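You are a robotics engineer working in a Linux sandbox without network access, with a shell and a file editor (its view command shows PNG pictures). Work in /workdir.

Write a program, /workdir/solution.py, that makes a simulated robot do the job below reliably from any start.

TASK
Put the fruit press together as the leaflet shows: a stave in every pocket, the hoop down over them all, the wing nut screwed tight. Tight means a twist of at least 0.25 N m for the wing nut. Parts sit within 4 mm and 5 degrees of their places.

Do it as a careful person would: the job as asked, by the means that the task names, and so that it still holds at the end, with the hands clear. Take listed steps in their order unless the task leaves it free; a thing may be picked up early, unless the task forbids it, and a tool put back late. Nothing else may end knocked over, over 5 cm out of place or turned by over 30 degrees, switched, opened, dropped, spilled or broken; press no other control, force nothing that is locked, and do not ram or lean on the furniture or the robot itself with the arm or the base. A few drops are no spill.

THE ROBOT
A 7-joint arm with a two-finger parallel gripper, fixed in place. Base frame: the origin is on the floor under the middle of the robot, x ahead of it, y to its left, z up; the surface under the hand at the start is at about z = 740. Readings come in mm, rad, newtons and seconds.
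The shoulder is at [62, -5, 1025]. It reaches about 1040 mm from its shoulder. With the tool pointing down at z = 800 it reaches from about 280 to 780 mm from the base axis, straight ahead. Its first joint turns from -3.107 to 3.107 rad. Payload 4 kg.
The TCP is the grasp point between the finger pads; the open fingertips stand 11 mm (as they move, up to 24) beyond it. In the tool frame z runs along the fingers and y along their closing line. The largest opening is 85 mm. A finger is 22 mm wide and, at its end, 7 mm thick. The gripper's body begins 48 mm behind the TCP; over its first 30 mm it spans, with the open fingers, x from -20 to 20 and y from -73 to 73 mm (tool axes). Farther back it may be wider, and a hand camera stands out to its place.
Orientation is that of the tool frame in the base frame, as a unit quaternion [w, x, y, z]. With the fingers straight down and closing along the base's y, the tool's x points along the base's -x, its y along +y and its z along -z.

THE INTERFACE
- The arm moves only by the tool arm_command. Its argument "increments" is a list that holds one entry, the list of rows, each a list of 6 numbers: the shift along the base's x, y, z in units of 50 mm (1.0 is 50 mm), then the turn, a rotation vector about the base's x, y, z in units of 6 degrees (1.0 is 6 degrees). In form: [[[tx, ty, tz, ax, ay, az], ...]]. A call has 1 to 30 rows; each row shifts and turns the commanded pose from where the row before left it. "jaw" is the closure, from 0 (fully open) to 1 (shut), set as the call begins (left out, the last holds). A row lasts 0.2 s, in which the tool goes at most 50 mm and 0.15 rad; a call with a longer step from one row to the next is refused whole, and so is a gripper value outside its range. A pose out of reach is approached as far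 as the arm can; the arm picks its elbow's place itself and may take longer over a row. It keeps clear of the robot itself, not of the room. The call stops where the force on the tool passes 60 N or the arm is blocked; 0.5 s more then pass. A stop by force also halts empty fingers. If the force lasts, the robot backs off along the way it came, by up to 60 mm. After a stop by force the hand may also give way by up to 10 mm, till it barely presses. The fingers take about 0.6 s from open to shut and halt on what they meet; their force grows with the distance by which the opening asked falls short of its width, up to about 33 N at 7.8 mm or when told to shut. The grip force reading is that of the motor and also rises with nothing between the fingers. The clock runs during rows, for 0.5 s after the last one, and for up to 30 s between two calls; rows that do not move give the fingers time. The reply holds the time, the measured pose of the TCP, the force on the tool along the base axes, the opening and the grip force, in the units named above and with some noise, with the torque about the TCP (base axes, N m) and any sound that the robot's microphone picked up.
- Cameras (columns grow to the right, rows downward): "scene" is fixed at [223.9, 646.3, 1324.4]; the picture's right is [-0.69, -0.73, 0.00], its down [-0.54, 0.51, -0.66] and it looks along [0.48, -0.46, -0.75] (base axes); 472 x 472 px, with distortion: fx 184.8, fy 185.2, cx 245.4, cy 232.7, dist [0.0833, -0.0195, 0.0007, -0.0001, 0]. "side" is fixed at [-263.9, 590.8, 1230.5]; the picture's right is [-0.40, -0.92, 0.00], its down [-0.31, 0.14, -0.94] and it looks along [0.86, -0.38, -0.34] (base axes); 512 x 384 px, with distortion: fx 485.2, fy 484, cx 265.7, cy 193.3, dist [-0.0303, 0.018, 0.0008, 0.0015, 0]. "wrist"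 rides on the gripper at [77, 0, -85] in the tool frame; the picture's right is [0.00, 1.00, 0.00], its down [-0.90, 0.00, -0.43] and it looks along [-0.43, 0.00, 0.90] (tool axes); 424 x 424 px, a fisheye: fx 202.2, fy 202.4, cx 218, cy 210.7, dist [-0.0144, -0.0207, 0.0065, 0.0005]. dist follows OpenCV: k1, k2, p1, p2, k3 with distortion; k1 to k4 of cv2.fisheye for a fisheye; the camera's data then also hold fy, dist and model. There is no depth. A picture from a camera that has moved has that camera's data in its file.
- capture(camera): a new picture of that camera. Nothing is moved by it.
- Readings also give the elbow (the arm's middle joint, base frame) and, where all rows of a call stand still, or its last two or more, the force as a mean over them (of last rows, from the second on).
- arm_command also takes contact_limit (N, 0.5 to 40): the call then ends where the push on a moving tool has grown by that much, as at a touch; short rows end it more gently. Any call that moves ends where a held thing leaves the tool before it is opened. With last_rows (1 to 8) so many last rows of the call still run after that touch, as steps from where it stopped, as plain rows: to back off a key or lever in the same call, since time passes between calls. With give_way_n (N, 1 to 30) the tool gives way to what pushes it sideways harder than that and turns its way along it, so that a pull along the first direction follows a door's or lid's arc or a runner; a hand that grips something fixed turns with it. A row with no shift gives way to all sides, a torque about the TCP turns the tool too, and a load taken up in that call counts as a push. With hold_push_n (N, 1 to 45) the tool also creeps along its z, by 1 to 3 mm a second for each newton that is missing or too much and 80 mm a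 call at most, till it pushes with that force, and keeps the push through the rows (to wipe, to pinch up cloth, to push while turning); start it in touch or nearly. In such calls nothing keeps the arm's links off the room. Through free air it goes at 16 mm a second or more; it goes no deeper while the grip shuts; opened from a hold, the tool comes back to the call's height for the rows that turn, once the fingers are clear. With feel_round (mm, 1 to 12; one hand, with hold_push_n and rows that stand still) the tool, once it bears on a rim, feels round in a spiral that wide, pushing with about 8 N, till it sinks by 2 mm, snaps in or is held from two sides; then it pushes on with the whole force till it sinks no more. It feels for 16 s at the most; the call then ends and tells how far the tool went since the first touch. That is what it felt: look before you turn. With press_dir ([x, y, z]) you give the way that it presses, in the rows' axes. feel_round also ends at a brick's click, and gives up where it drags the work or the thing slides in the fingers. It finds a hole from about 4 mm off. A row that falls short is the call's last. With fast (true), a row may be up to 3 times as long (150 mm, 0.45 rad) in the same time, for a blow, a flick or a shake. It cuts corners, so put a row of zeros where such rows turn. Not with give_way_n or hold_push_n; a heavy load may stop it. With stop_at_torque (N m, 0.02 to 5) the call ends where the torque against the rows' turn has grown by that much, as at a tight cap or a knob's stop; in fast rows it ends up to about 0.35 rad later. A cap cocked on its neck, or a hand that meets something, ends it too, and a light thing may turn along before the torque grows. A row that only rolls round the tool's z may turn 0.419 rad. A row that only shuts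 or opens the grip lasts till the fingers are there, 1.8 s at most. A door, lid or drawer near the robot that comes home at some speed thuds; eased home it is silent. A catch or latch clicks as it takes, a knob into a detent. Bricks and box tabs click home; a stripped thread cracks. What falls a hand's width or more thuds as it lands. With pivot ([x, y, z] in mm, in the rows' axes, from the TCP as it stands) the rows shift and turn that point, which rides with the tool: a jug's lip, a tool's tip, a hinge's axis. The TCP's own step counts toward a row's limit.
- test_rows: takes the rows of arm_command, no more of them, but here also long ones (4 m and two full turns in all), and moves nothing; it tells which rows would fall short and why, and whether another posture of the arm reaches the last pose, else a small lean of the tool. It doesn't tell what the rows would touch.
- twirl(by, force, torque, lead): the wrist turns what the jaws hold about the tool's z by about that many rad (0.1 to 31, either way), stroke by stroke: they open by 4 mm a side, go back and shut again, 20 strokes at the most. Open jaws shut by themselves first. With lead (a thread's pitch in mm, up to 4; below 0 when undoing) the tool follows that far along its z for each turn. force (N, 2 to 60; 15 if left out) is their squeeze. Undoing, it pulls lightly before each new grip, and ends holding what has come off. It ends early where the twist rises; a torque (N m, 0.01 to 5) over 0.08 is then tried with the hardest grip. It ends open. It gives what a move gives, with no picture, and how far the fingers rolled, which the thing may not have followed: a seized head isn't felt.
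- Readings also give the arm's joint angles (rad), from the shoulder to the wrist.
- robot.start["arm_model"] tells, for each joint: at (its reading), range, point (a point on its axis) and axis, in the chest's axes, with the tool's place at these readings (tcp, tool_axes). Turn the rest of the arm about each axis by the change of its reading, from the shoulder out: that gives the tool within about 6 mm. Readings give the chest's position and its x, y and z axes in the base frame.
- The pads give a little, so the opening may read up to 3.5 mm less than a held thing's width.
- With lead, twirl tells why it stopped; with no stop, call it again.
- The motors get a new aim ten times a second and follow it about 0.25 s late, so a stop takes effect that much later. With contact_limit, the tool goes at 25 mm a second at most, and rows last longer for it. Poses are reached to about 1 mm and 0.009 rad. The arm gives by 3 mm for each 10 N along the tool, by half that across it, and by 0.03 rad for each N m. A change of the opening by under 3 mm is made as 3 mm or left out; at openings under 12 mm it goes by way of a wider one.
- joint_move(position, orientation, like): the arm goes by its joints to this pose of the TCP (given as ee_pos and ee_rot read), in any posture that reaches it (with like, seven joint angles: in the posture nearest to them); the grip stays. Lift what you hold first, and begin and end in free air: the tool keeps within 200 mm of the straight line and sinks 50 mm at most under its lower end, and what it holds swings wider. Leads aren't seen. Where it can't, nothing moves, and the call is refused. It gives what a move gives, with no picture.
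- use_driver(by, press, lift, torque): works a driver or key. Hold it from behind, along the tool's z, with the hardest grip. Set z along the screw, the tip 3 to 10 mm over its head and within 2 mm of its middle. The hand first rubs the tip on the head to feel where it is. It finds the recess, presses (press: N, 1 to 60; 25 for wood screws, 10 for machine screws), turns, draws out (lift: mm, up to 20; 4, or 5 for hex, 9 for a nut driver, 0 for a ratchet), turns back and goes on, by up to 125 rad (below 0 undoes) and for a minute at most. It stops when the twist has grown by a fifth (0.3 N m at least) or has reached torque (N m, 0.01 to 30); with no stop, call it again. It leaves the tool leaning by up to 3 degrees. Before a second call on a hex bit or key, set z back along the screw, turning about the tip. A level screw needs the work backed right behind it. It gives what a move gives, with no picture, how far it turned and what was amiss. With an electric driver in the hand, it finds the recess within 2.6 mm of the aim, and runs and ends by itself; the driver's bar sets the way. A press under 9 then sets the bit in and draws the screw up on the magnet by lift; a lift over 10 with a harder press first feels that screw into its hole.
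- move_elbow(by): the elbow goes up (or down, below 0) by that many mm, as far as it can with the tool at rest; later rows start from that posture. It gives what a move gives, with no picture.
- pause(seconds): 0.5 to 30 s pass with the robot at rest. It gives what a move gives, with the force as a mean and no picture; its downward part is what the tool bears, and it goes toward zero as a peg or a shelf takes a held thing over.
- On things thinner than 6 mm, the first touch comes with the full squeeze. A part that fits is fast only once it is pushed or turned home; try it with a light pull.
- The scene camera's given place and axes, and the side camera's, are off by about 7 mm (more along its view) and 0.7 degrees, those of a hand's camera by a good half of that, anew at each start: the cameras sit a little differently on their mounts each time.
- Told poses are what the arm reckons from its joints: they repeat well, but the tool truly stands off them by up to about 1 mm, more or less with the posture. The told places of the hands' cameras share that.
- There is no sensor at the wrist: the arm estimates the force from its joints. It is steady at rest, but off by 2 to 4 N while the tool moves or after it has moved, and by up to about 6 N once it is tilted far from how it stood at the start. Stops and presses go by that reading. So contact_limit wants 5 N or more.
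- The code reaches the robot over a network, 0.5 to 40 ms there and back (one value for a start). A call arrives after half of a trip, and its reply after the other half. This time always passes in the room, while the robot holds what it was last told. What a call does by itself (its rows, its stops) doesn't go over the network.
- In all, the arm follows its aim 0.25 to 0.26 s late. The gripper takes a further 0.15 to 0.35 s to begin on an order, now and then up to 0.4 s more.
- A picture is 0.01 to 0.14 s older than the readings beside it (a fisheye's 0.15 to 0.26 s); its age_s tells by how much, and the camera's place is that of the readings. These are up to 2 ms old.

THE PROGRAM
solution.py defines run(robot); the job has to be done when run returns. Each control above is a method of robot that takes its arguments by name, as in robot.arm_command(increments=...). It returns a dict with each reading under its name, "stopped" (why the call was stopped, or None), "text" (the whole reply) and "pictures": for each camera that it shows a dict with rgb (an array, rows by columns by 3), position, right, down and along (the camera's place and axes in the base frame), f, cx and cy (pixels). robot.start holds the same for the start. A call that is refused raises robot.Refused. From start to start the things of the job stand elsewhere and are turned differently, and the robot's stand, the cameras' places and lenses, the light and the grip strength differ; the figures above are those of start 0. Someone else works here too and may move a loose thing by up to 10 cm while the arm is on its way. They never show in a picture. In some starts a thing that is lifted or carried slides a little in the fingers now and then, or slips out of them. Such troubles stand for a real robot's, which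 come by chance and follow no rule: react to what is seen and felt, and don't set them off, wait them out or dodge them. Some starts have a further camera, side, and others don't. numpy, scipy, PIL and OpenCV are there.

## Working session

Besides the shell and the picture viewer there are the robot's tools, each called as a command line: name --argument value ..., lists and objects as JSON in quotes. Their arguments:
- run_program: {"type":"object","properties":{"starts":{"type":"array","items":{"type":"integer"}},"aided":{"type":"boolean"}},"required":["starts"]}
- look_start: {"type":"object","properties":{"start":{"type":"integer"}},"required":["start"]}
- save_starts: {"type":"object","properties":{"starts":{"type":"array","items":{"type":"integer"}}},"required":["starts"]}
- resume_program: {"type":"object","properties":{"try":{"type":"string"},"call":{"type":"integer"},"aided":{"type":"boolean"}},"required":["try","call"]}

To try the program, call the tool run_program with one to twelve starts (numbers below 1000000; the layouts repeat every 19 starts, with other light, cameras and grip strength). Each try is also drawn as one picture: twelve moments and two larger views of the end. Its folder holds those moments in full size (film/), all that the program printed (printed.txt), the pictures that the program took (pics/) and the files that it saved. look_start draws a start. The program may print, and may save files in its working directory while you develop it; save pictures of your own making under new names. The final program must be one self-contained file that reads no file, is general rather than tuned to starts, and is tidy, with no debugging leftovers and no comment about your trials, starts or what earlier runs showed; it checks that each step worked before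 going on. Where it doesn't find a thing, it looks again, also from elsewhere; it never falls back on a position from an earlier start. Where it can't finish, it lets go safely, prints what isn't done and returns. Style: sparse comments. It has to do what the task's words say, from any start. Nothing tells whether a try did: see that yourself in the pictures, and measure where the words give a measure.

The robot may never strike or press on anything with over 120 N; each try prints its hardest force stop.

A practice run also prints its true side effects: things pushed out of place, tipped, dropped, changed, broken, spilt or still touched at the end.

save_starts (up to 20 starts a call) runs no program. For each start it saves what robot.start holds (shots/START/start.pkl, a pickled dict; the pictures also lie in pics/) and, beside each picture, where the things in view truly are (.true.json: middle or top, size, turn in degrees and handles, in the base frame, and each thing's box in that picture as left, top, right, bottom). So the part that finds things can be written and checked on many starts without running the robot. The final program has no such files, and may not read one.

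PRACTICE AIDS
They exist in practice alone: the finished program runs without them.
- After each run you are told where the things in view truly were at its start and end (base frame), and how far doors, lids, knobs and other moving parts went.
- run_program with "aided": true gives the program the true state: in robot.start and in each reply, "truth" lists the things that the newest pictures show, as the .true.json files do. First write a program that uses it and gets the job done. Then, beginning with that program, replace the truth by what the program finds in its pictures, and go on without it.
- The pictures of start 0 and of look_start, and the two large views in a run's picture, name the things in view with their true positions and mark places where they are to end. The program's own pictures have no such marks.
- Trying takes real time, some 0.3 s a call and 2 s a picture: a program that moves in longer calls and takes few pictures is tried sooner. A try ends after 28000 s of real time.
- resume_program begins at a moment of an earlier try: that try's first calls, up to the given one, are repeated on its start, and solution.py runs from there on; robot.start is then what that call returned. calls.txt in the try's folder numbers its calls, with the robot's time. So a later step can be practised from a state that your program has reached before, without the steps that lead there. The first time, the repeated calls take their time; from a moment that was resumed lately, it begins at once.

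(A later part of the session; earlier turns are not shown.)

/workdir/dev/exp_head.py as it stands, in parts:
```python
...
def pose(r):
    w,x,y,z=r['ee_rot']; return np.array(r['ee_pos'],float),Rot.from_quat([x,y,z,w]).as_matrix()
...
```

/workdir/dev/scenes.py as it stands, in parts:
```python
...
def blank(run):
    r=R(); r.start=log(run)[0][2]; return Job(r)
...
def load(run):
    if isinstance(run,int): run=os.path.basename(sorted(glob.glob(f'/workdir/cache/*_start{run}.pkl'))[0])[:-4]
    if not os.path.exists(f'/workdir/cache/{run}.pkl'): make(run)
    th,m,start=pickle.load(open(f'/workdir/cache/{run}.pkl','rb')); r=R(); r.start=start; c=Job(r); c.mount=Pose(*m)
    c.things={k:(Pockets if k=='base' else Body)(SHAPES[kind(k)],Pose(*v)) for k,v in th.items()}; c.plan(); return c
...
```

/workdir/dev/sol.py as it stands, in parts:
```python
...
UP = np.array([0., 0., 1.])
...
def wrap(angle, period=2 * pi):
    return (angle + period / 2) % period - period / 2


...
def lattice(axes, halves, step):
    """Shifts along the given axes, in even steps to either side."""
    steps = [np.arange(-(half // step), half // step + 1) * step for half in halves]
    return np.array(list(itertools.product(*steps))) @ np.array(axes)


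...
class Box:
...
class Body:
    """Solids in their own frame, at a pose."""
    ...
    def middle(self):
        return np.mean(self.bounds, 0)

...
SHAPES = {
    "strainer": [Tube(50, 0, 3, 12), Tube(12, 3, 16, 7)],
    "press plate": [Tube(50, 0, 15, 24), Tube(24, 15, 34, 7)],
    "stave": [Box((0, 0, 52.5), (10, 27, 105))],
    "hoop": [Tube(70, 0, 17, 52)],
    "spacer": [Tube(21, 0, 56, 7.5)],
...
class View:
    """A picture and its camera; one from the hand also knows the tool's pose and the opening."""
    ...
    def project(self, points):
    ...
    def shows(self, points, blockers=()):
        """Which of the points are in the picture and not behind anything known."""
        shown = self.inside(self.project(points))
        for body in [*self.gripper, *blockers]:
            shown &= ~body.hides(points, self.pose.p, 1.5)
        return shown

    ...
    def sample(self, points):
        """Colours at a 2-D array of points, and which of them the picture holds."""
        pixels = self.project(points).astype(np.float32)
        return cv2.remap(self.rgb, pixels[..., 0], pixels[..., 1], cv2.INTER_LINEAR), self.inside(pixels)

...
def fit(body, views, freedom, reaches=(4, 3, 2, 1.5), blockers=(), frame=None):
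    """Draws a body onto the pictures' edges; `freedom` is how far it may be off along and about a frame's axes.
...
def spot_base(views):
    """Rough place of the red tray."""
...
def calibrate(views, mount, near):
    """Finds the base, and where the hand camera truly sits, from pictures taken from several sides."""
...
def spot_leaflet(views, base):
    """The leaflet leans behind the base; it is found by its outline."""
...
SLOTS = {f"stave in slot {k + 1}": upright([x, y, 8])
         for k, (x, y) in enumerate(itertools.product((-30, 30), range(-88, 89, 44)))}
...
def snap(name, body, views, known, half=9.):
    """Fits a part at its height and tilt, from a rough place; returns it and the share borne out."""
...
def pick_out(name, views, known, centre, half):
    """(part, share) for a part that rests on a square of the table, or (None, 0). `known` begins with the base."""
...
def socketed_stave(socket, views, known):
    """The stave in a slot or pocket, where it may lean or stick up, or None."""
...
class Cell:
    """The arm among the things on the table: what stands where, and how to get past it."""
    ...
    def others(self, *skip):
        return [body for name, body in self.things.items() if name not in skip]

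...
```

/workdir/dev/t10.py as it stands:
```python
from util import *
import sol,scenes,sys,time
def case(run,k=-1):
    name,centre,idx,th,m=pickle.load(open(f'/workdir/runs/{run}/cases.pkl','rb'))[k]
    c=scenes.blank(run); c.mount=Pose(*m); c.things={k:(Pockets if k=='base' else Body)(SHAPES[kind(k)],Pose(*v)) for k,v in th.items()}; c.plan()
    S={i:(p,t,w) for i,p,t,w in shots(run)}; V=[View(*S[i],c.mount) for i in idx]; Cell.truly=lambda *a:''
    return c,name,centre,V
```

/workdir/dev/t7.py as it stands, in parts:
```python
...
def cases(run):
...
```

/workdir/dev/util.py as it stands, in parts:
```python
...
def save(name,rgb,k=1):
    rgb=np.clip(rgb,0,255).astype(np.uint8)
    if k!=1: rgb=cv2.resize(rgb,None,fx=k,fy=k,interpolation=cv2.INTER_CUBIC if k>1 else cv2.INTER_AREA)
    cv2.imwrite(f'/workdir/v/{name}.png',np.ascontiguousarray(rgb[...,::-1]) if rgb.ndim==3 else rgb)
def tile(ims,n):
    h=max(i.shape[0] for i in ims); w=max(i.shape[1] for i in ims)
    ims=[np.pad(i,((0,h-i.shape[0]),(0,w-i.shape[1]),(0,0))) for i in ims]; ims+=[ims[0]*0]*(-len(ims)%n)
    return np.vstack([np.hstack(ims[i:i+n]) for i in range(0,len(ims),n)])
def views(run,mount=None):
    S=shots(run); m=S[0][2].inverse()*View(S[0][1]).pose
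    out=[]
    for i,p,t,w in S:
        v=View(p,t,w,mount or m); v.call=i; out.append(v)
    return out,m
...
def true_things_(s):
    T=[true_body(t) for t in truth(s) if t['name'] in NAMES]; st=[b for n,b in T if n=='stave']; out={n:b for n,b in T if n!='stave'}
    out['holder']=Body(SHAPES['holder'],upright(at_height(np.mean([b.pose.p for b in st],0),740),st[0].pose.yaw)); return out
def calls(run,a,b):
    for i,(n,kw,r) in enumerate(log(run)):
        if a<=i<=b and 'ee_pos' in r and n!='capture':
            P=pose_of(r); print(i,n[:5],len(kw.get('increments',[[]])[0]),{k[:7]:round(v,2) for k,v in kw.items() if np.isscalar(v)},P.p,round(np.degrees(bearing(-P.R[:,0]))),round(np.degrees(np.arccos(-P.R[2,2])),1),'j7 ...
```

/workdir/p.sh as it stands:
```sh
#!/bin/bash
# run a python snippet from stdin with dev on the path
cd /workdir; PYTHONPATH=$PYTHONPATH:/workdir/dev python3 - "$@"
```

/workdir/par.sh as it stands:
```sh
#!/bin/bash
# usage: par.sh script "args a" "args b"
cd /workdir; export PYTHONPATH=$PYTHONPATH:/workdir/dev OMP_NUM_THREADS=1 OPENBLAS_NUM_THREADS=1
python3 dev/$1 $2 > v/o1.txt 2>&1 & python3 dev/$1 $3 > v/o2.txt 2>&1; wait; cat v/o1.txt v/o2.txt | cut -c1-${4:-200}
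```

View /workdir/v/a.png

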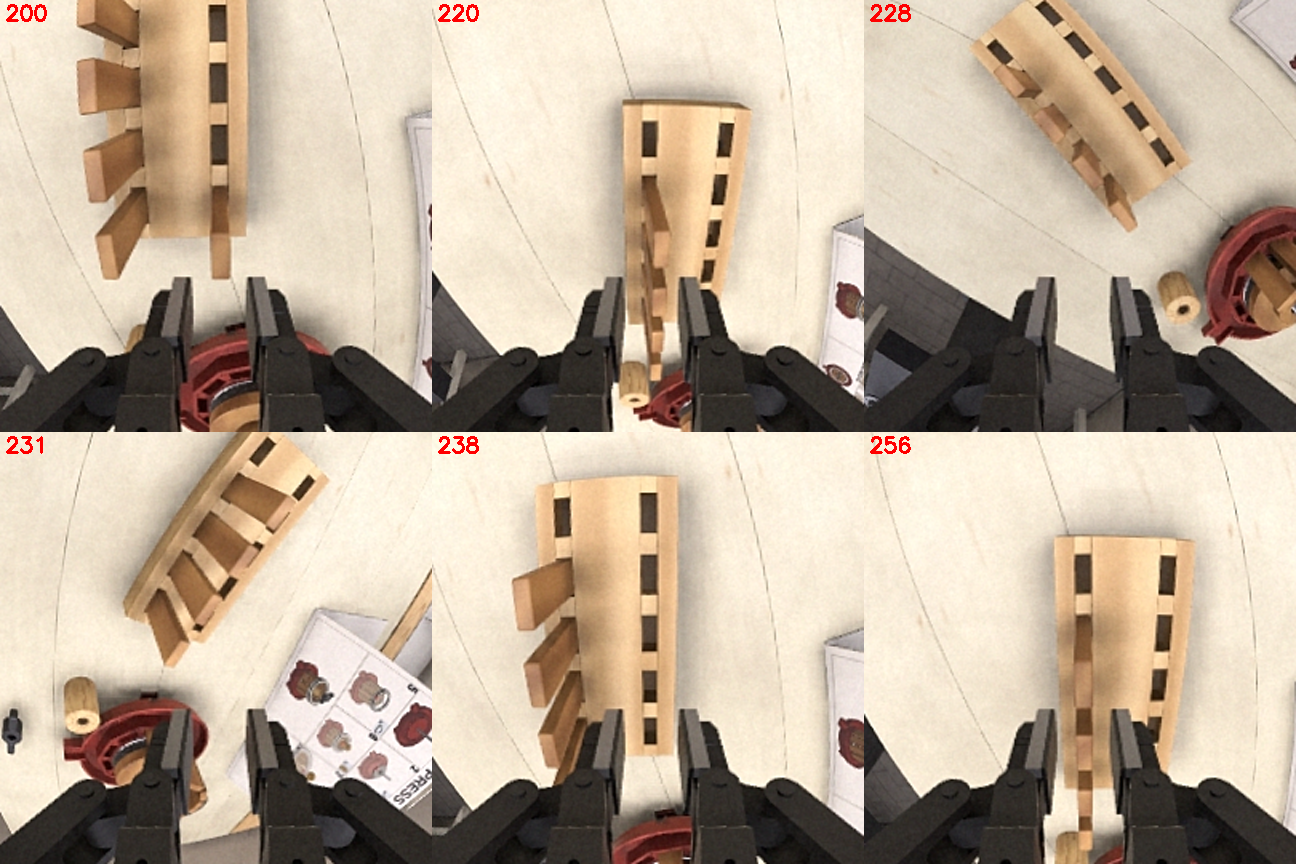

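```bash
cd /workdir && grep -h '^\[2[0-9]\].*socket' runs/019_*/notes.txt runs/024_*/notes.txt runs/025_*/notes.txt | awk '{print $3, $(NF-1), $NF}' | sort | tr '\n' ';' | cut -c1-1500; echo; grep '^\[2[0-9]\].*socket' runs/025_start180/notes.txt; cat > dev/t13.py <<'E'
from t10 import *
import glob
sol.say=lambda *a:None
for f in sorted(glob.glob('/workdir/runs/*/cases.pkl'))[int(sys.argv[1])::2]:
    run=f.split('/')[-2]; cs=pickle.load(open(f,'rb'))
    for k,e in enumerate(cs):
        if e[0]!='holder' or len(e[2])!=3: continue
        c,name,centre,V=case(run,k); b,_=pick_out('holder',V,c.others(),centre,300)
        if not b: continue
        c.things['holder']=b; c.things.update({s:Body(SHAPES['stave'],b.pose*p) for s,p in SLOTS.items()}); out=[]
        for s,p in SLOTS.items():
            body=c.things.pop(s); known=c.others(); sh=fit(body,V,(1,1,0,0,0,0),(2,1.5),known)[1]
            pts=body.pose(lattice(np.eye(3)[:2],(2,9),2)+22*UP); strip=b.pose(lattice(np.eye(3)[:2],(8,100),8)+30*UP); rs=[]
            for v in V:
                ok=v.shows(pts,[o for o in known if o is not b])
                if ok.mean()>.5: rs.append(np.median(v.sample(pts[None])[0][0][ok,0])/np.percentile(v.sample(strip[None])[0][0][:,0],70))
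            st=socketed_stave(body.pose,V,known)
            if st: c.things[s]=st
            out.append(f"{'S' if st else '-'}{sh*100:.0f}:"+','.join(f'{100*r:.0f}' for r in rs))
        print(run,k,' '.join(out),flush=True)
E
./par.sh t13.py 0 1 220
```

```text
0.41 4.5 0.76;0.52 3.0 0.8;0.54 10.6 0.69;0.54 2.6 0.81;0.56 1.5 0.83;0.58 0.8 0.73;0.59 0.9 0.64;0.59 9.0 0.59;0.61 0.7 0.71;0.61 1.2 0.69;0.62 0.3 0.68;0.62 1.7 0.68;0.63 0.1 0.73;0.64 0.7 0.72;0.64 0.9 0.66;0.65 0.3 0.72;0.65 0.6 0.69;0.65 0.8 0.67;0.65 0.8 0.7;0.65 0.9 0.68;0.65 0.9 0.73;0.65 1.0 0.73;

[26]    socket 0.54 [737.84 208.38 799.18] 2.6 0.81
[26]    socket 0.56 [726.9  167.25 799.26] 1.5 0.83
[26]    socket 0.41 [681.24 223.15 799.2 ] 4.5 0.76
[26]    socket 0.54 [669.96 187.65 821.63] 10.6 0.69
[26]    socket 0.52 [659.1  139.76 799.58] 3.0 0.8
018_start38 0 S65:66,56,70 S66:64,66,65 S68:61,54,40 S66:66,61,52 S66:56,53,49 -20:43,47 S65:69,51,65 S49:108,71 S64:56,65 -25:39,43,44
018_start38 2 S65:58,61,54 S61:63,67,63 S63:61,57,39 S67:71,65,52 S69:58,54,52 S63:65,67 S60:68,51,66 S49:115,69 S63:59,67 -26:47,46,45
018_start38 3 S65:59,55,58 S66:66,60,68 S65:53,51,34 S67:59,59,43 S64:46,50,44 -23:41,43 -25:37,39,41 S50:95,63 S61:51,57 -26:42,42,37
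018_start38 5 S64:53,51,57 S64:69,61,61 S68:58,51,38 S69:63,57,47 S70:53,50,46 -19:44,37 -22:38,40,37 S53:100,63 S61:51,61 -27:42,41,37
018_start38 7 S65:59,54,50 S69:69,65,60 S66:57,56,38 S65:60,59,48 S68:53,53,47 S62:64,64 -23:43,43,39 S52:106,66 S62:55,65 -28:42,46,40
018_start38 8 S64:55,61,58 S64:67,72,50 S68:66,59,49 S68:68,65,49 S67:55,58,48 -27:102,110 -26:101,140,69 -33:39,41 S67:57,64 -28:42,50,39
018_start38 10 -19:37,43,35 S67:64,63,47 S68:62,54,45 S68:68,61,54 S66:52,54,43 -27:96,98 -20:91,127,68 -32:37,36 -26:39,37 -27:41,45,34
018_start38 12 -21:37,41,36 S65:66,62,43 S65:63,54,44 S69:67,60,52 S67:51,52,42 -24:97,98 -24:92,125,65 -32:39,35 -25:39,36 -28:41,44,34
018_start38 14 -19:39,47,41 S62:67,71,50 S47:61,66,50 S67:68,66,47 -26:39,49,34 -26:105,112 -24:102,144,78 -32:43,55,45 -29:38,40 -29:41,52,40
018_start38 16 -20:33,33,34 -25:32,33,34 -30:33,30,31 S67:63,45,50 -25:34,31,29 -24:90,84,93 -23:89,96,65 -32:33,37,35 -22:32,36 -26:35,34,34
018_start38 18 -18:33,32,34 -26:38,33,33 -33:33,31,32 -28:32,29,31 -24:34,31,30 -26:88,80,90 -24:88,92,61 -33:36,34,33 -24:36,32,35 -25:35,34,32
018_start38 20 -17:35,31,33 -25:37,31,32 -31:34,29,30 -29:33,30,30 -24:36,31,29 -26:88,80,91 -24:90,92,66 -34:36,36,34 -23:36,31,35 -25:36,33,33
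018_start42 0 S69:69,71 S64:67,48 S70:56,44 S62:61,57,53 S59:58,72,50 -29:46,40,46 -43:48,35,45 S60:55,33,109 S57:49,37,64 S72:62,55
018_start42 3 -27:45,42 S70:63,47 S75:59,46 S64:63,50,56 S65:59,62,53 -29:43,36,43 -45:47,34,44 -45:47,32,43 -39:46,36,43 S70:65,52,77
018_start42 6 -26:44,39 S69:60,46 S70:59,46 S70:65,51,58 S62:58,62,56 S70:66,53,78 -44:43,33,42 -47:46,32,42 -38:46,38,49 -29:48,39,47
018_start42 9 -26:37,34 -32:36,36 -40:38,33 -32:38,38,33 -19:38,36,33 -29:35,29,36 -44:36,30,36 -44:36,28,36 -38:38,33,39 -27:39,33,38
018_start42 11 -27:36,36 -32:37,35 -41:37,34 -33:37,34,31 -20:36,33,37 -31:36,34,37 -44:38,29,35 -50:36,28,38 -38:39,32,37 -29:37,32,38
018_start42 13 -26:35,34 -31:36,34 -42:33,31 -33:37,38,33 -20:34,34,33 -33:38,26,33 -47:37,29,34 -48:37,30,36 -42:40,31,37 -30:38,33,37
018_start42 18 -26:40,33 -33:37,34 -44:33,32 -35:34,34,33 -19:33,35,33 -34:35,30,34 -42:36,29,35 -49:36,28,38 -37:38,31,38 -29:40,33,37
018_start42 20 -29:36,34 -27:35,34 S76:50,40 -29:34,36,33 -19:33,34,32 -31:37,29,33 -45:38,29,36 -47:36,27,36 -38:37,32,37 -30:40,33,39
018_start42 23 -23:34,31 -29:35,32 -37:34,30 -30:36,34,29 -19:35,37,32 -24:37,32,36 -38:34,28,36 -36:36,31,37 -29:38,34,38 -20:39,33,38
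018_start42 25 -25:36,36 -31:34,36 -42:35,34 -35:34,37,30 -21:36,36,31 -30:33,32,38 -46:34,28,35 -44:35,29,36 -41:39,32,41 -28:36,33,38
018_start46 0 -27:44,52,42 S67:61,54,64 S68:64,53 S63:67,53 S76:49,64 S65:51,62,64 S67:64,75,62 S75:62,63,49 S62:65,76,53 S75:59,70,53
018_start46 2 -26:39,55,40 -27:38,47,37 S69:58,54,53 S69:55,52 S76:41,61 -18:34,51,35 S72:67,73,64 S71:57,65,46 S66:58,72,50 S72:49,65,48
018_start46 4 -26:38,58,37 -29:36,50,36 -38:33,40,29 S67:56,53,52 S77:40,62 -19:35,54,32 S70:65,71,58 S74:61,61,46 S65:59,73,48 S73:51,68,45
018_start46 6 -29:35,40,34 -33:36,38,34 -44:34,30,29 -45:31,30,27 S75:47,45,40 -20:33,38,31 -28:32,36,29 S72:57,44,47 S66:57,51,45 S74:51,48,50
018_start46 8 -26:37,40,35 -29:37,40,33 -39:34,28,30 -39:33,32,28 S75:45,44,40 -19:33,37,31 -29:34,39,30 S71:56,44,47 S63:55,52,46 S74:50,49,48
018_start46 10 -27:33,39,34 -29:36,35,33 -40:33,28,27 -35:32,31,25 -32:29,29,24 -20:34,35,31 -27:34,35,31 -34:29,31,28 S64:56,47,48 S73:54,44,49
018_start46 12 -26:32,35,32 -30:32,32,32 -38:29,29,28 -36:29,28,26 -29:28,27,25 -18:31,34,30 -28:33,31,30 -36:33,32,29 -26:31,32,25 -20:30,31,24
018_start46 14 -27:32,37,31 -31:32,32,31 -39:28,29,29 -37:28,28,26 -29:30,27,27 -22:31,32,29 -26:32,32,30 -33:33,31,28 -25:31,32,28 -22:30,29,24
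018_start51 0 S69:58,37,55 -32:33,36,27 -28:34,30,30 -21:32,32,29 -19:33,32,30 -26:34,29,34 -32:32,30,31 -32:35,31,34 -30:36,31,35 -22:36,31,38
018_start51 2 -23:33,28,30 -30:34,36,28 -29:33,31,31 -22:34,32,30 -18:32,31,29 -26:33,28,34 -37:32,29,31 -35:35,31,34 -28:34,30,36 -24:34,30,38
019_start67 0 S72:51,55,42 S74:55,59,52 S77:59,52,53 S73:60,59,67 -22:37,42,35 S68:40,47 S71:56,59 -33:35,39 -32:37,42,38 -25:39,37
025_start180 1 -41:35,33,38 -42:35,37 S54:35,35 -48:34,27,35 -35:37,32 -38:34,36,33 S81:63,52,61 S75:60,47,53 S74:62,55,54 S77:58,47,53
025_start180 2 -43:35,35,36 -43:35,35 -51:35,37 -47:33,28,33 -40:34,36 -40:33,35,32 S81:63,50,63 S82:62,47,56 S79:61,51,55 S76:54,50,51
018_start40 0 S76:60,63,53 S77:60,64,47 S74:61,60,50 S69:67,68,64 S78:51,51,55 S74:47 S74:65 S76:62,55 -33:42,40,41 -30:44,43
018_start40 2 S73:62,60,45 S75:62,66,45 S74:62,58,46 S74:71,69,62 S75:54,55,51 S75:48 S76:62 S73:63,54 -30:41,37,42 -25:44,43
018_start40 4 S72:60,59,45 S72:59,64,44 S76:60,58,44 S76:71,65,62 S76:51,52,50 S75:50 S80:63 S76:63,53 -31:41,39,44 -23:45,42
018_start40 6 S75:59,63,46 S71:62,66,43 S73:62,59,46 S74:71,71,62 S75:50,55,51 S74:49 S76:62 S75:62,55 -29:43,39,40 -23:45,42
018_start40 8 S74:59,62,46 S72:61,64,46 S73:62,60,43 S76:71,69,62 S77:51,53,51 S77:47 S79:62 S74:63,57 -26:42,41,44 -25:45,43
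018_start40 10 S73:59,63,43 S71:61,66,43 S74:62,61,43 S76:70,70,61 S76:51,52,50 S78:48 S77:63 S77:64,54 -32:41,42,42 -25:45,41
018_start40 12 S72:60,62,47 S72:61,67,44 S74:63,59,46 S76:72,69,63 S75:51,56,52 S75:49 S78:62 S73:63,54 -30:42,37,42 -25:45,44
018_start40 14 S74:58,61,43 S73:61,65,45 S75:61,58,45 S77:70,65,63 S77:51,55,51 S74:49 S77:63 S77:63,57 -31:40,36,41 -24:44,44
018_start40 16 S69:62,61,46 S71:63,66,48 S74:62,58,45 S76:71,64,63 S75:49,54,52 S73:48 S74:62 S73:62,56 -29:42,40,45 -23:46,43
018_start40 18 S70:56,59,48 S71:61,66,46 S77:61,59,46 S75:73,65,62 S76:50,53,50 S72:47 S72:61 S72:59,55 -32:43,41,40 -24:45,43
018_start40 20 S72:60,58,45 S76:61,66,44 S73:60,56,43 S74:71,67,60 S75:54,53,50 S76:48 S80:63 S78:62,55 -32:42,38,43 -25:45,41
018_start44 0 S78:65,74,62 S73:64,76,57 S76:61,68,54 S75:65,70,62 S78:55,66,54 -23:44,43 S71:66,62,53 S66:65,53,62 S63:62,53,97 S77:62,64,114
018_start44 2 S76:61,62,61 S72:67,71,57 S75:67,73,56 S71:68,68,62 S79:57,67,55 -27:42,42 S64:63,62,60 S67:64,54,63 S66:61,50,98 S78:62,63,115
018_start44 4 S76:53,59,52 S73:69,80,58 S73:65,67,56 S78:70,65,64 S81:60,66,56 S73:56,63 S63:64,59,62 S70:67,53,64 S60:61,51,100 S74:64,64,120
018_start44 5 S79:59,66,48 S71:67,79,58 S74:63,70,54 S72:60,71,62 S77:47,63,50 -26:41,44 -31:39,43,36 S70:61,53,47 S71:53,52,84 S73:60,59,85
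018_start44 7 S79:58,68,46 S74:64,81,58 S77:51,71,51 S71:56,73,65 S78:47,65,55 -27:43,47 -35:35,46,44 -46:90,58,30 -33:38,45,37 S73:58,61,84
018_start44 9 -27:35,51,34 S71:60,73,49 S77:52,72,44 S72:65,66,59 S79:56,65,53 -24:83,126 -27:33,39,48 -44:88,56,30 -37:40,44,37 -40:41,52,38
018_start44 11 -27:35,32,35 -35:36,36,34 -40:32,32,36 S71:56,45,61 S79:44,41,53 -24:81,81 -25:32,28,51 -45:82,43,31 -38:37,29,40 -38:37,31,38
018_start44 13 -28:33,31,33 -33:72,75,72 -41:32,34,35 -34:35,31,31 -36:34,34,31 -25:76,78 -25:73,38,61 -48:36,31,36 -42:38,31,37 -44:38,32,35
018_start44 15 S59:47,39,39 -35:72,74,72 -35:34,32,35 -37:35,31,31 -36:35,31,31 -26:77,74 -23:74,45,59 -46:35,29,37 -32:35,30,38 -39:37,32,36
018_start49 0 S75:53,60,54 S70:61,67,50 S76:61,62,56 S67:64,62,64 S73:47,59,53 S69:47,47,51 S64:62,52,65 -42:42,37,40 -35:41,37,40 -26:42,39,40
018_start49 2 S69:54,58,60 S63:61,70,59 S69:66,62,58 S74:67,64,67 S79:51,56,54 S70:45,47,48 S66:60,51,90 -43:40,37,39 -28:41,35,38 -33:39,38,38
018_start49 4 S71:54,58,54 S67:62,70,48 S74:66,63,55 S69:69,63,64 S76:53,57,52 S73:45,49,53 S65:62,47,64 -44:40,37,39 -33:41,34,40 -29:40,38,39
018_start49 6 S75:52,57,52 S65:60,69,50 S76:66,61,56 S67:68,63,62 S78:50,57,54 S71:46,50,50 S62:58,52,67 -43:39,37,41 -35:41,33,40 -29:39,37,41
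018_start49 8 S73:54,52,62 S69:60,61,60 S74:66,64,60 S73:67,63,68 S78:49,57,57 S70:48,43,48 S67:60,51,91 -44:39,37,39 -39:41,35,40 -34:39,39,40
018_start49 10 S72:56,58,51 S65:62,68,48 S77:66,62,53 S71:67,64,62 S77:48,56,52 S73:47,49,48 S69:59,49,66 -46:41,37,39 -38:40,34,39 -27:38,40,39
018_start49 12 S75:53,59,65 S70:62,70,58 S75:66,61,63 S71:68,63,67 S77:48,59,53 S73:44,50,45 S64:59,53,90 -45:41,42,39 -37:40,35,39 -34:38,39,40
018_start49 14 S76:51,63,51 S67:62,70,49 S79:66,61,54 S71:67,64,62 S79:51,56,53 S73:46,51,49 S64:60,52,64 -45:41,39,40 -36:38,35,39 -29:39,38,40
018_start49 16 S75:50,59,53 S64:60,70,50 S77:67,59,56 S70:68,63,63 S78:53,58,52 S72:45,49,47 S62:60,54,65 -44:41,42,40 -36:41,36,39 -32:40,39,40
018_start49 18 S72:53,60,63 S68:60,69,58 S72:64,62,63 S73:68,63,68 S77:50,58,53 S75:45,50,46 S67:63,55,90 -46:39,42,38 -30:41,36,38 -35:39,40,39
018_start49 20 S73:53,58,51 S68:60,72,48 S79:67,61,52 S68:67,63,61 S77:50,56,52 S74:46,47,51 S61:61,49,66 -44:40,35,39 -35:41,36,39 -29:39,37,40
018_start53 1 -22:35,38,33 S72:62,57,47 S78:61,47,44 S70:58,54,46 S76:48,43,35 -35:38,30,32 -24:33,37 -31:34,36 S72:52,34,51 S62:51,52
018_start53 3 -18:32,34,32 -28:32,31,31 S77:57,42,43 S69:60,49,51 S73:45,37,39 -32:33,29,31 -30:34,26,36 -27:32,34 -31:33,26,36 -21:31,35
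018_start53 5 -25:37,34,33 -30:33,32,29 S79:57,41,42 S72:59,47,50 S76:46,36,39 -30:35,28,30 -27:35,26,35 -30:34,37 -35:37,26,34 -23:35,34
018_start53 7 S66:57,45,50 -29:33,32,32 S76:59,41,44 S66:60,47,51 S74:43,36,39 -33:36,26,30 -28:37,27,37 -31:35,36 -34:38,27,39 -22:36,34
018_start53 10 -22:34,30,31 -23:35,31,27 -34:32,29,26 S69:60,45,49 S74:45,36,38 -32:31,28,31 -24:33,25,34 -28:31,27,34 -32:31,26,33 -25:32,31
019_start63 0 S79:59,67,62 S72:69,77,55 S75:61,70,45 S69:58,71,52 S73:51,64,42 -34:43,46,110 -37:103,58,105 S81:62,53,76 S68:56,52,70 S74:58,63,73
019_start63 2 S80:62,61,54 S70:66,75,63 S76:64,67,57 S75:66,67,66 S78:56,62,58 -25:40,48 -27:41,41,36 S71:59,52,60 S72:58,51,90 S74:60,60,97
022_start104 0 -27:43,44,41 -23:42,43 -36:39,41 S64:61,50,64 S34:48 -22:35,43,33 S76:62,61,62 S76:59,56,53 S75:56,64,53 S31:47,60,47
```

```bash
cd /workdir && sed -n 14,18p dev/util.py; sed -n 44,59p dev/util.py; cat dev/t8.py | head -40; cat dev/scenes.py | head -30
```

```text
def truth(start):
    th={}
    for c in ['scene','wrist','side']:
        for t in json.load(open(f'/workdir/shots/{start%19}/pics/000_{c}.true.json'))['things']: th[(t['name'],tuple(t['centre']))]=t
    return list(th.values())
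def true_body(t):
    n=NAMES[t['name']]; return n,Body(SHAPES[n],upright([*t['centre'][:2],t['foot_top_z'][0]],radians(t['yaw']+(90 if n in('stave','holder') else 0))))
def state(run,tag):
    n,th,p,R,table=pickle.load(open(f'/workdir/runs/{run}/state_{tag}.pkl','rb'))
    return {k:globals()[t](SHAPES['stave' if k.startswith('stave') else k],Pose(p_,R_)) for k,(t,p_,R_) in th.items()},Pose(p,R),table
def wviews(run,mount):
    out={}
    for i,p,t,w in shots(run): out[i]=View(p,t,w,mount)
    return out
def survey(run):
    th,m,_=state(run,'survey'); V=views(run,m)[0][1:9]
    T=[true_body(t) for t in truth(int(run.split('start')[1])) if t['name'] in NAMES]
    return th,V,T
def true_things_(s):
    T=[true_body(t) for t in truth(s) if t['name'] in NAMES]; st=[b for n,b in T if n=='stave']; out={n:b for n,b in T if n!='stave'}
    out['holder']=Body(SHAPES['holder'],upright(at_height(np.mean([b.pose.p for b in st],0),740),st[0].pose.yaw)); return out
from util import *
import sol,scenes,sys,time
def check(run):
    c=scenes.blank(run); V=views(run)[0][1:9]; told=c.mount; out=[]
    Cell.truly=lambda *a:''
    near=spot_base([View(p) for p in c.robot.start['pictures'].values()])
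    c.things['base'],c.mount=calibrate(V,told,near); b=c.things['base']
    c.things['leaflet']=spot_leaflet(V[:4],b); T=true_things_(int(run.split('start')[1]))
    last=[]
    sol.say=lambda *a: last.append(a) if 'cand' in a[0] else None
    for name in ("holder", "press plate", "hoop", "strainer", "wing nut", "spacer", "washer"):
        last.clear(); body=c.note(name,V,b.pose.p,580)
        out.append(f"{name[:6]} {'MISS' if body is None else round(norm((body.pose.p-T[name].pose.p)[:2]),1) if name in T else '?'} {[(round(float(a[4]),2),round(float(a[5]),2)) for a in last if body and norm(a[3]-body.pose.p)<1][:1]}")
    print(run,len(c.staves()),' | '.join(out),flush=True)
for run in sys.argv[1:]: check(run)
from util import *
import sol,sys,os
class R: pass
def blank(run):
    r=R(); r.start=log(run)[0][2]; return Job(r)
def make(run):
    c=blank(run); V=views(run)[0][1:9]; told=c.mount
    near=spot_base([View(p) for p in c.robot.start['pictures'].values()])
    c.things['base'],c.mount=calibrate(V,told,near); b=c.things['base']
    c.things['leaflet']=spot_leaflet(V[:4],b)
    for name in ("holder", "press plate", "hoop", "strainer", "wing nut", "spacer", "washer"): c.note(name,V,b.pose.p,580)
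    pickle.dump(({k:(v.pose.p,v.pose.R) for k,v in c.things.items()},(c.mount.p,c.mount.R),{k:c.robot.start[k] for k in c.robot.start if k!='truth'}),open(f'/workdir/cache/{run}.pkl','wb'))
def load(run):
    if isinstance(run,int): run=os.path.basename(sorted(glob.glob(f'/workdir/cache/*_start{run}.pkl'))[0])[:-4]
    if not os.path.exists(f'/workdir/cache/{run}.pkl'): make(run)
    th,m,start=pickle.load(open(f'/workdir/cache/{run}.pkl','rb')); r=R(); r.start=start; c=Job(r); c.mount=Pose(*m)
    c.things={k:(Pockets if k=='base' else Body)(SHAPES[kind(k)],Pose(*v)) for k,v in th.items()}; c.plan(); return c
if __name__=='__main__':
    for run in sys.argv[1:]: make(run)
```

```bash
cd /workdir && cat > dev/t14.py <<'E'
from util import *
import sol,scenes,sys,os
sol.say=lambda *a:None; Cell.truly=lambda *a:''
RIMS=[Box((*p.p[:2],30),(11.5,28.5,.1)) for p in SLOTS.values()]
STAVES=[Box((*p.p[:2],60.5),(10,27,105)) for p in SLOTS.values()]
for d in sorted(glob.glob('/workdir/runs/019_*')+glob.glob('/workdir/runs/02[45]_*'))[int(sys.argv[1])::2]:
    run=os.path.basename(d); c=scenes.blank(run); V=views(run)[0][1:9]; told=c.mount
    near=spot_base([View(p) for p in c.robot.start['pictures'].values()])
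    c.things['base'],c.mount=calibrate(V,told,near); b=c.things['base']; c.things['leaflet']=spot_leaflet(V[:4],b)
    T=true_things_(int(run.split('start')[1]))['holder']
    h,sh=pick_out('holder',V,c.others(),b.pose.p,580)
    def err(p): return f"{norm((p.p-T.pose.p)[:2]):.1f}/{np.degrees(wrap(p.yaw-T.pose.yaw,pi)):+.1f}"
    a,sa=snap('holder',Body(SHAPES['holder']+RIMS,h.pose),V,c.others(),4.5)
    s,ss=snap('holder',Body(SHAPES['holder']+STAVES,h.pose),V,c.others(),4.5)
    print(run,'plain',err(h.pose),round(sh,2),'rims',err(a.pose),round(sa,2),'staves',err(s.pose),round(ss,2),flush=True)
E
./par.sh t14.py 0 1 220
```

```text
019_start57 plain 0.6/+0.3 0.86 rims 0.7/+0.3 0.73 staves 0.6/+0.3 0.8
019_start59 plain 1.0/+0.1 0.81 rims 1.1/+0.2 0.7 staves 1.0/+0.3 0.79
019_start61 plain 0.5/-0.5 0.77 rims 0.5/-0.5 0.66 staves 0.3/-0.5 0.79
019_start63 plain 0.7/-0.5 0.82 rims 0.6/-0.5 0.69 staves 0.6/-0.6 0.78
019_start65 plain 0.3/+0.4 0.78 rims 0.4/+0.3 0.66 staves 0.3/+0.4 0.77
019_start67 plain 0.8/+0.5 0.82 rims 0.7/+0.5 0.68 staves 0.6/+0.6 0.75
024_start164 plain 0.3/-0.6 0.75 rims 0.3/-0.5 0.66 staves 0.4/-0.6 0.72
024_start166 plain 0.5/-0.2 0.79 rims 0.7/-0.1 0.68 staves 0.6/-0.3 0.77
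024_start168 plain 0.5/+0.1 0.71 rims 0.5/+0.1 0.66 staves 0.7/+0.1 0.69
024_start170 plain 0.8/+0.0 0.81 rims 1.0/+0.1 0.64 staves 1.0/-0.1 0.79
024_start172 plain 1.5/-0.0 0.79 rims 1.2/-0.0 0.67 staves 1.4/-0.1 0.81
024_start174 plain 0.6/+0.2 0.82 rims 0.2/+0.3 0.69 staves 0.4/+0.2 0.78
025_start176 plain 0.6/+0.2 0.79 rims 0.5/+0.1 0.66 staves 0.7/+0.2 0.74
025_start178 plain 0.9/+0.2 0.79 rims 1.0/+0.1 0.68 staves 1.1/+0.1 0.76
025_start180 plain 0.4/-0.3 0.85 rims 0.2/-0.1 0.74 staves 0.2/-0.2 0.81
025_start182 plain 0.1/-0.0 0.83 rims 0.4/+0.0 0.7 staves 0.1/-0.0 0.83
025_start184 plain 0.4/-0.3 0.84 rims 0.8/-0.2 0.7 staves 0.6/-0.3 0.82
025_start186 plain 0.1/+0.3 0.82 rims 0.4/+0.3 0.71 staves 0.2/+0.4 0.82
019_start58 plain 0.4/-0.0 0.77 rims 0.7/+0.0 0.67 staves 0.7/-0.0 0.79
019_start60 plain 0.4/+0.3 0.78 rims 0.4/+0.3 0.66 staves 0.3/+0.2 0.75
019_start62 plain 0.4/+0.2 0.84 rims 0.5/+0.1 0.7 staves 0.5/+0.2 0.78
019_start64 plain 0.3/+0.2 0.74 rims 0.3/+0.3 0.66 staves 0.6/+0.3 0.68
019_start66 plain 1.3/-0.1 0.81 rims 1.2/-0.1 0.7 staves 1.2/-0.1 0.77
019_start68 plain 0.8/-0.0 0.8 rims 0.7/+0.0 0.67 staves 0.6/-0.0 0.78
024_start165 plain 0.7/-0.2 0.82 rims 0.6/-0.2 0.66 staves 0.6/-0.3 0.8
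024_start167 plain 0.1/+0.3 0.79 rims 0.2/+0.2 0.69 staves 0.2/+0.4 0.77
024_start169 plain 0.8/-0.2 0.8 rims 0.8/-0.1 0.65 staves 0.8/-0.2 0.78
024_start171 plain 0.4/+0.3 0.84 rims 0.5/+0.2 0.71 staves 0.4/+0.3 0.78
024_start173 plain 0.2/+0.2 0.78 rims 0.3/+0.3 0.67 staves 0.1/+0.4 0.77
024_start175 plain 0.3/-0.5 0.7 rims 0.4/-0.4 0.61 staves 0.6/-0.5 0.69
025_start177 plain 1.2/-0.5 0.83 rims 1.0/-0.4 0.71 staves 1.0/-0.6 0.79
025_start179 plain 1.0/+0.3 0.79 rims 1.3/+0.3 0.69 staves 1.0/+0.4 0.8
025_start181 plain 1.7/+0.5 0.82 rims 1.7/+0.5 0.67 staves 1.4/+0.6 0.74
025_start183 plain 0.4/-0.5 0.72 rims 0.5/-0.3 0.65 staves 0.4/-0.4 0.71
025_start185 plain 0.9/-0.3 0.8 rims 0.8/-0.2 0.68 staves 0.7/-0.3 0.75
025_start187 plain 0.3/+0.1 0.8 rims 0.3/+0.1 0.71 staves 0.4/+0.0 0.78
```

```bash
cd /workdir && ./p.sh <<'E'
from util import *
import scenes,sol
run='025_start180'
calls(run,1,40)
c=scenes.load(run); V=views(run,c.mount)[0][1:9]
B=[c.things[s] for s in SLOTS if s in c.things]
print([(s[-2:],c.things[s].middle.round(),round(np.degrees(c.things[s].pose.tilt),1)) for s in SLOTS if s in c.things])
ims=[]
for v in V:
    px=v.project(c.things['holder'].middle+50*UP).astype(int)
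    pad=np.pad(v.rgb,((300,300),(300,300),(0,0)))
    ims.append(cv2.resize(pad[px[1]+300-70:px[1]+300+70,px[0]+300-70:px[0]+300+70],None,fx=2.5,fy=2.5,interpolation=cv2.INTER_CUBIC))
save('a',tile(ims,4))
E
```

```text
1 joint 0 {} [ 491.1 -134.1 1052.9] 168 20.1 j7 0.11 [ 0.  -0.8  0.9] [ 0.   -0.2   0.22] 85.2 
2 arm_c 3 {} [ 491.2 -134.2 1052.9] 168 20.1 j7 0.11 [-0.1 -0.9  0.7] [ 0.   -0.22  0.23] 85.2 
4 joint 0 {} [ 633.3 -250.3 1098.1] -96 4.7 j7 1.87 [-0.5 -0.9 -0.2] [ 0.14 -0.11  0.03] 85.2 
5 arm_c 3 {} [ 633.2 -250.2 1098.6] -96 4.7 j7 1.87 [-0.6 -1.2 -0.3] [ 0.18 -0.18  0.06] 85.2 
7 joint 0 {} [ 545.9  116.7 1096. ] 168 0.3 j7 -0.44 [-0.2 -2.3 -0.5] [ 0.4  -0.23  0.07] 85.2 
8 arm_c 3 {} [ 546.   116.7 1095.7] 168 0.2 j7 -0.44 [-0.2 -2.3 -0.5] [ 0.4  -0.23  0.06] 85.2 
10 joint 0 {} [ 514.  -465.7 1085. ] 168 6.9 j7 0.61 [-1.3 -1.4 -1.3] [ 0.25 -0.17  0.12] 85.2 
11 arm_c 3 {} [ 513.9 -465.  1085.4] 168 6.9 j7 0.61 [-0.8 -1.8 -0.6] [ 0.24 -0.13  0.14] 85.2 
13 joint 0 {} [ 580.3 -162.4  939.4] 168 5.9 j7 0.13 [-1.3 -1.8 -0.7] [ 0.24 -0.46  0.15] 85.2 
14 arm_c 3 {} [ 580.4 -162.9  939.2] 168 5.7 j7 0.13 [-1.2 -1.8 -0.7] [ 0.24 -0.46  0.16] 85.2 
16 joint 0 {} [ 629.1 -330.7  944.8] -93 26.2 j7 2.17 [-0.9 -2.4 -1. ] [ 0.38 -0.27  0.12] 85.2 
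17 arm_c 3 {} [ 628.9 -331.   944.7] -93 26.2 j7 2.17 [-0.4 -2.6 -1.5] [ 0.43 -0.21  0.13] 85.2 
19 arm_c 1 {} [ 629.  -330.9  959. ] -93 26.2 j7 2.15 [-1.7 -3.  -1.5] [ 0.5  -0.43  0.09] 85.2 
20 joint 0 {} [ 661.8 -180.2  964.9] 0 28.8 j7 -2.5 [ 0.  -1.1  0.5] [0.23 0.06 0.22] 85.2 
21 arm_c 3 {} [ 661.8 -180.2  964.7] 0 28.8 j7 -2.5 [ 0.  -1.2  0.3] [0.24 0.07 0.24] 85.2 
23 arm_c 2 {} [ 661.3 -179.7 1001.2] 0 28.8 j7 -2.54 [-1.8 -0.8  0.9] [ 0.15 -0.36  0.1 ] 85.2 
24 joint 0 {} [671.5 -27.1 999.9] 69 25.8 j7 -2.17 [-0.5 -0.9 -0.2] [ 0.08 -0.26  0.12] 85.2 
25 arm_c 4 {'contact': 14} [671.2 -27.6 949.6] 69 25.7 j7 -2.22 [-0.7 -0.8 -0.2] [ 0.15 -0.17  0.21] 85.2 
27 arm_c 2 {'jaw': 0.58} [671.3 -27.6 949.9] 69 25.7 j7 -2.22 [-0.7 -1.  -0.1] [ 0.18 -0.16  0.22] 35.5 
28 arm_c 2 {} [ 671.4  -27.6 1000.2] 69 25.7 j7 -2.16 [-1.3 -1.5 -0.4] [ 0.11 -0.34  0.15] 35.5 
29 joint 0 {} [ 517.9 -331.1 1000.2] 60 38.8 j7 -1.11 [-0.1 -1.2 -1. ] [ 0.3  -0.16  0.15] 35.5 
30 arm_c 8 {'contact': 14} [ 518.1 -331.3  819.7] 60 38.8 j7 -0.88 [-0.1 -0.9 -0.8] [ 0.16 -0.3   0.3 ] 35.5 
32 arm_c 1 {} [ 517.3 -331.7  819.7] 60 38.8 j7 -0.88 [ 0.2 -0.7 -1.5] [ 0.19 -0.25  0.19] 35.5 
33 arm_c 12 {'contact': 9} [ 517.6 -331.7  770.1] 60 38.8 j7 -0.83 [-0.9 -1.2 -0.8] [ 0.19 -0.36  0.18] 35.5 
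34 arm_c 2 {'jaw': 1.0} [ 517.6 -331.5  770.1] 60 38.8 j7 -0.83 [-0.7 -1.  -0.2] [ 0.18 -0.25  0.19] 24.0 
35 arm_c 2 {} [ 517.8 -331.2  771.8] 60 38.8 j7 -0.83 [-0.9 -2.  -2. ] [ 0.24 -0.37  0.07] 24.0 
36 arm_c 2 {} [ 517.5 -331.6  820.4] 60 38.7 j7 -0.88 [-0.6 -0.8 -3.1] [ 0.32 -0.37  0.  ] 24.0 
37 arm_c 6 {} [ 517.6 -331.   999.7] 60 38.7 j7 -1.1 [-0.7 -1.5 -2.9] [ 0.23 -0.37  0.17] 24.0 
38 joint 0 {} [ 666.  -187.1 1000. ] 60 38.9 j7 -1.37 [-0.7 -1.3 -2.5] [ 0.18 -0.42  0.18] 24.0 
39 arm_c 4 {} [ 665.6 -187.   969.5] 60 38.9 j7 -1.32 [-0.1 -2.5 -2.1] [ 0.41 -0.24  0.27] 24.0 Traceback (most recent call last):
  File "<stdin>", line 5, in <module>
  File "/workdir/dev/scenes.py", line 15, in load
    if not os.path.exists(f'/workdir/cache/{run}.pkl'): make(run)
                                                        ~~~~^^^^^
  File "/workdir/dev/scenes.py", line 11, in make
    for name in ("holder", "press plate", "hoop", "strainer", "wing nut", "spacer", "washer"): c.note(name,V,b.pose.p,580)
                                                                                               ~~~~~~^^^^^^^^^^^^^^^^^^^^^
  File "/workdir/dev/sol.py", line 1128, in note
    say('  noted', name, body.middle, round(float(np.degrees(body.pose.tilt))), self.truly(name, body))
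                                                                                ^^^^^^^^^^
AttributeError: 'Job' object has no attribute 'truly'
```

View /workdir/v/a.png

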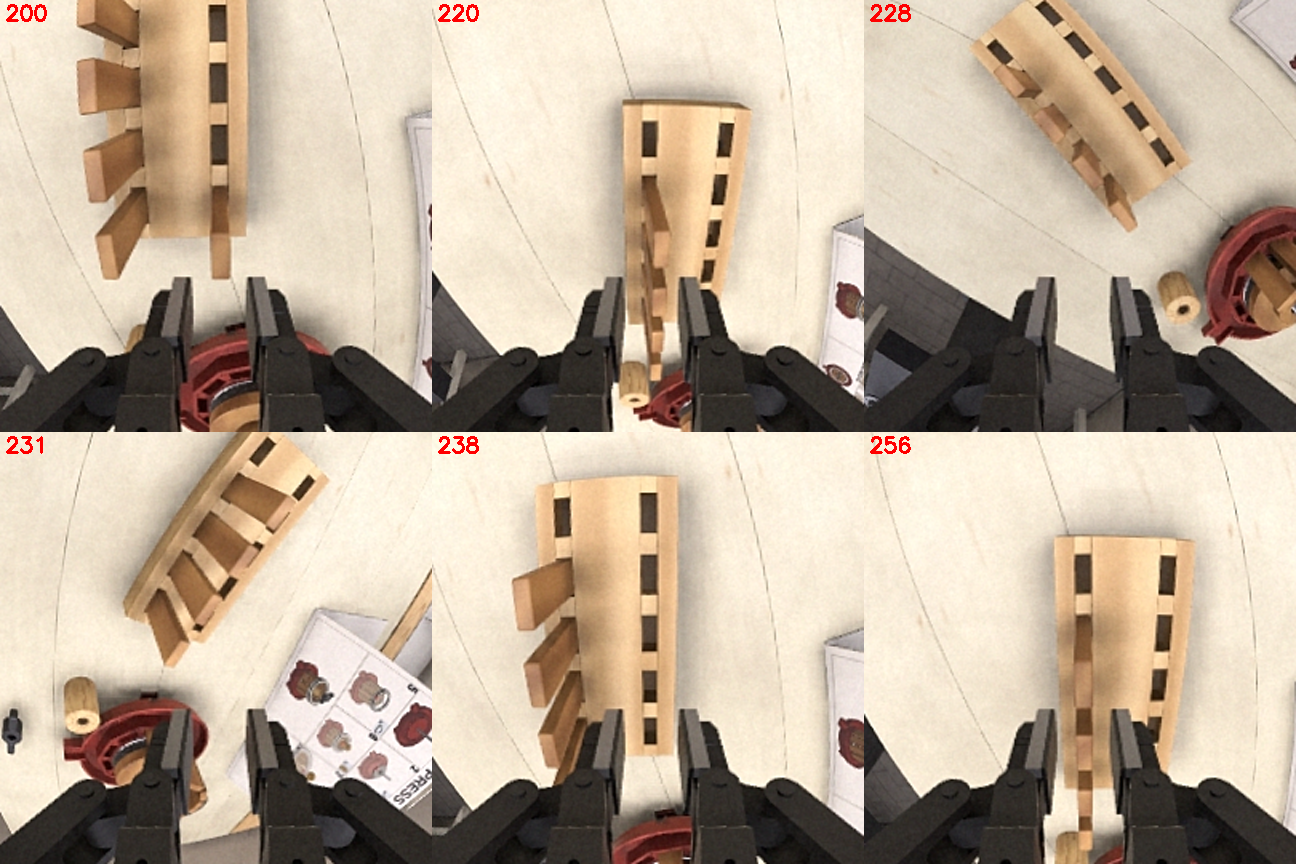

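```bash
cd /workdir && grep 'noted holder' runs/025_start180/notes.txt; ./p.sh <<'E'
from util import *
import scenes,sol
Cell.truly=lambda *a:''
sol.say=lambda *a: print(*a) if 'socket' in a[0] or ('cand' in a[0] and a[1]=='holder') else None
run='025_start180'
c=scenes.load(run); V=views(run,c.mount)[0][1:9]
print(c.things['holder'].pose.p,np.degrees(c.things['holder'].pose.yaw))
print([(s[-2:],c.things[s].middle.round(),round(np.degrees(c.things[s].pose.tilt),1)) for s in SLOTS if s in c.things])
ims=[]
for v in V:
    px=v.project(c.things['holder'].middle+50*UP).astype(int)
    pad=np.pad(v.rgb,((300,300),(300,300),(0,0)))
    ims.append(cv2.resize(pad[px[1]+300-70:px[1]+300+70,px[0]+300-70:px[0]+300+70],None,fx=2.5,fy=2.5,interpolation=cv2.INTER_CUBIC))
save('a',tile(ims,4))
E
```

```text
[26]   noted holder [688.88 130.1  755.  ] 0 
[234]   noted holder [688.11 129.96 755.  ] 0 
[252]   noted holder [687.85 129.77 755.  ] 0 
   cand holder 0.0 [685.54 130.93 740.  ] 0.67 0.85
   cand holder 0.0 [677.34 102.48 740.  ] 0.59 0.48
   cand holder 0.0 [688.27 142.68 740.  ] 0.58 0.65
[685.54 130.93 740.  ] 165.70003062671336
[(' 1', array([736., 208., 800.]), np.float64(0.0)), (' 2', array([725., 167., 800.]), np.float64(0.0)), (' 3', array([714., 123., 800.]), np.float64(0.0)), (' 4', array([703.,  81., 800.]), np.float64(0.0)), (' 5', array([693.,  38., 800.]), np.float64(0.0)), (' 6', array([677., 223., 800.]), np.float64(0.0)), (' 7', array([667., 181., 800.]), np.float64(0.0)), (' 8', array([656., 139., 800.]), np.float64(0.0)), (' 9', array([645.,  96., 800.]), np.float64(0.0)), ('10', array([635.,  53., 800.]), np.float64(0.0))]
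```

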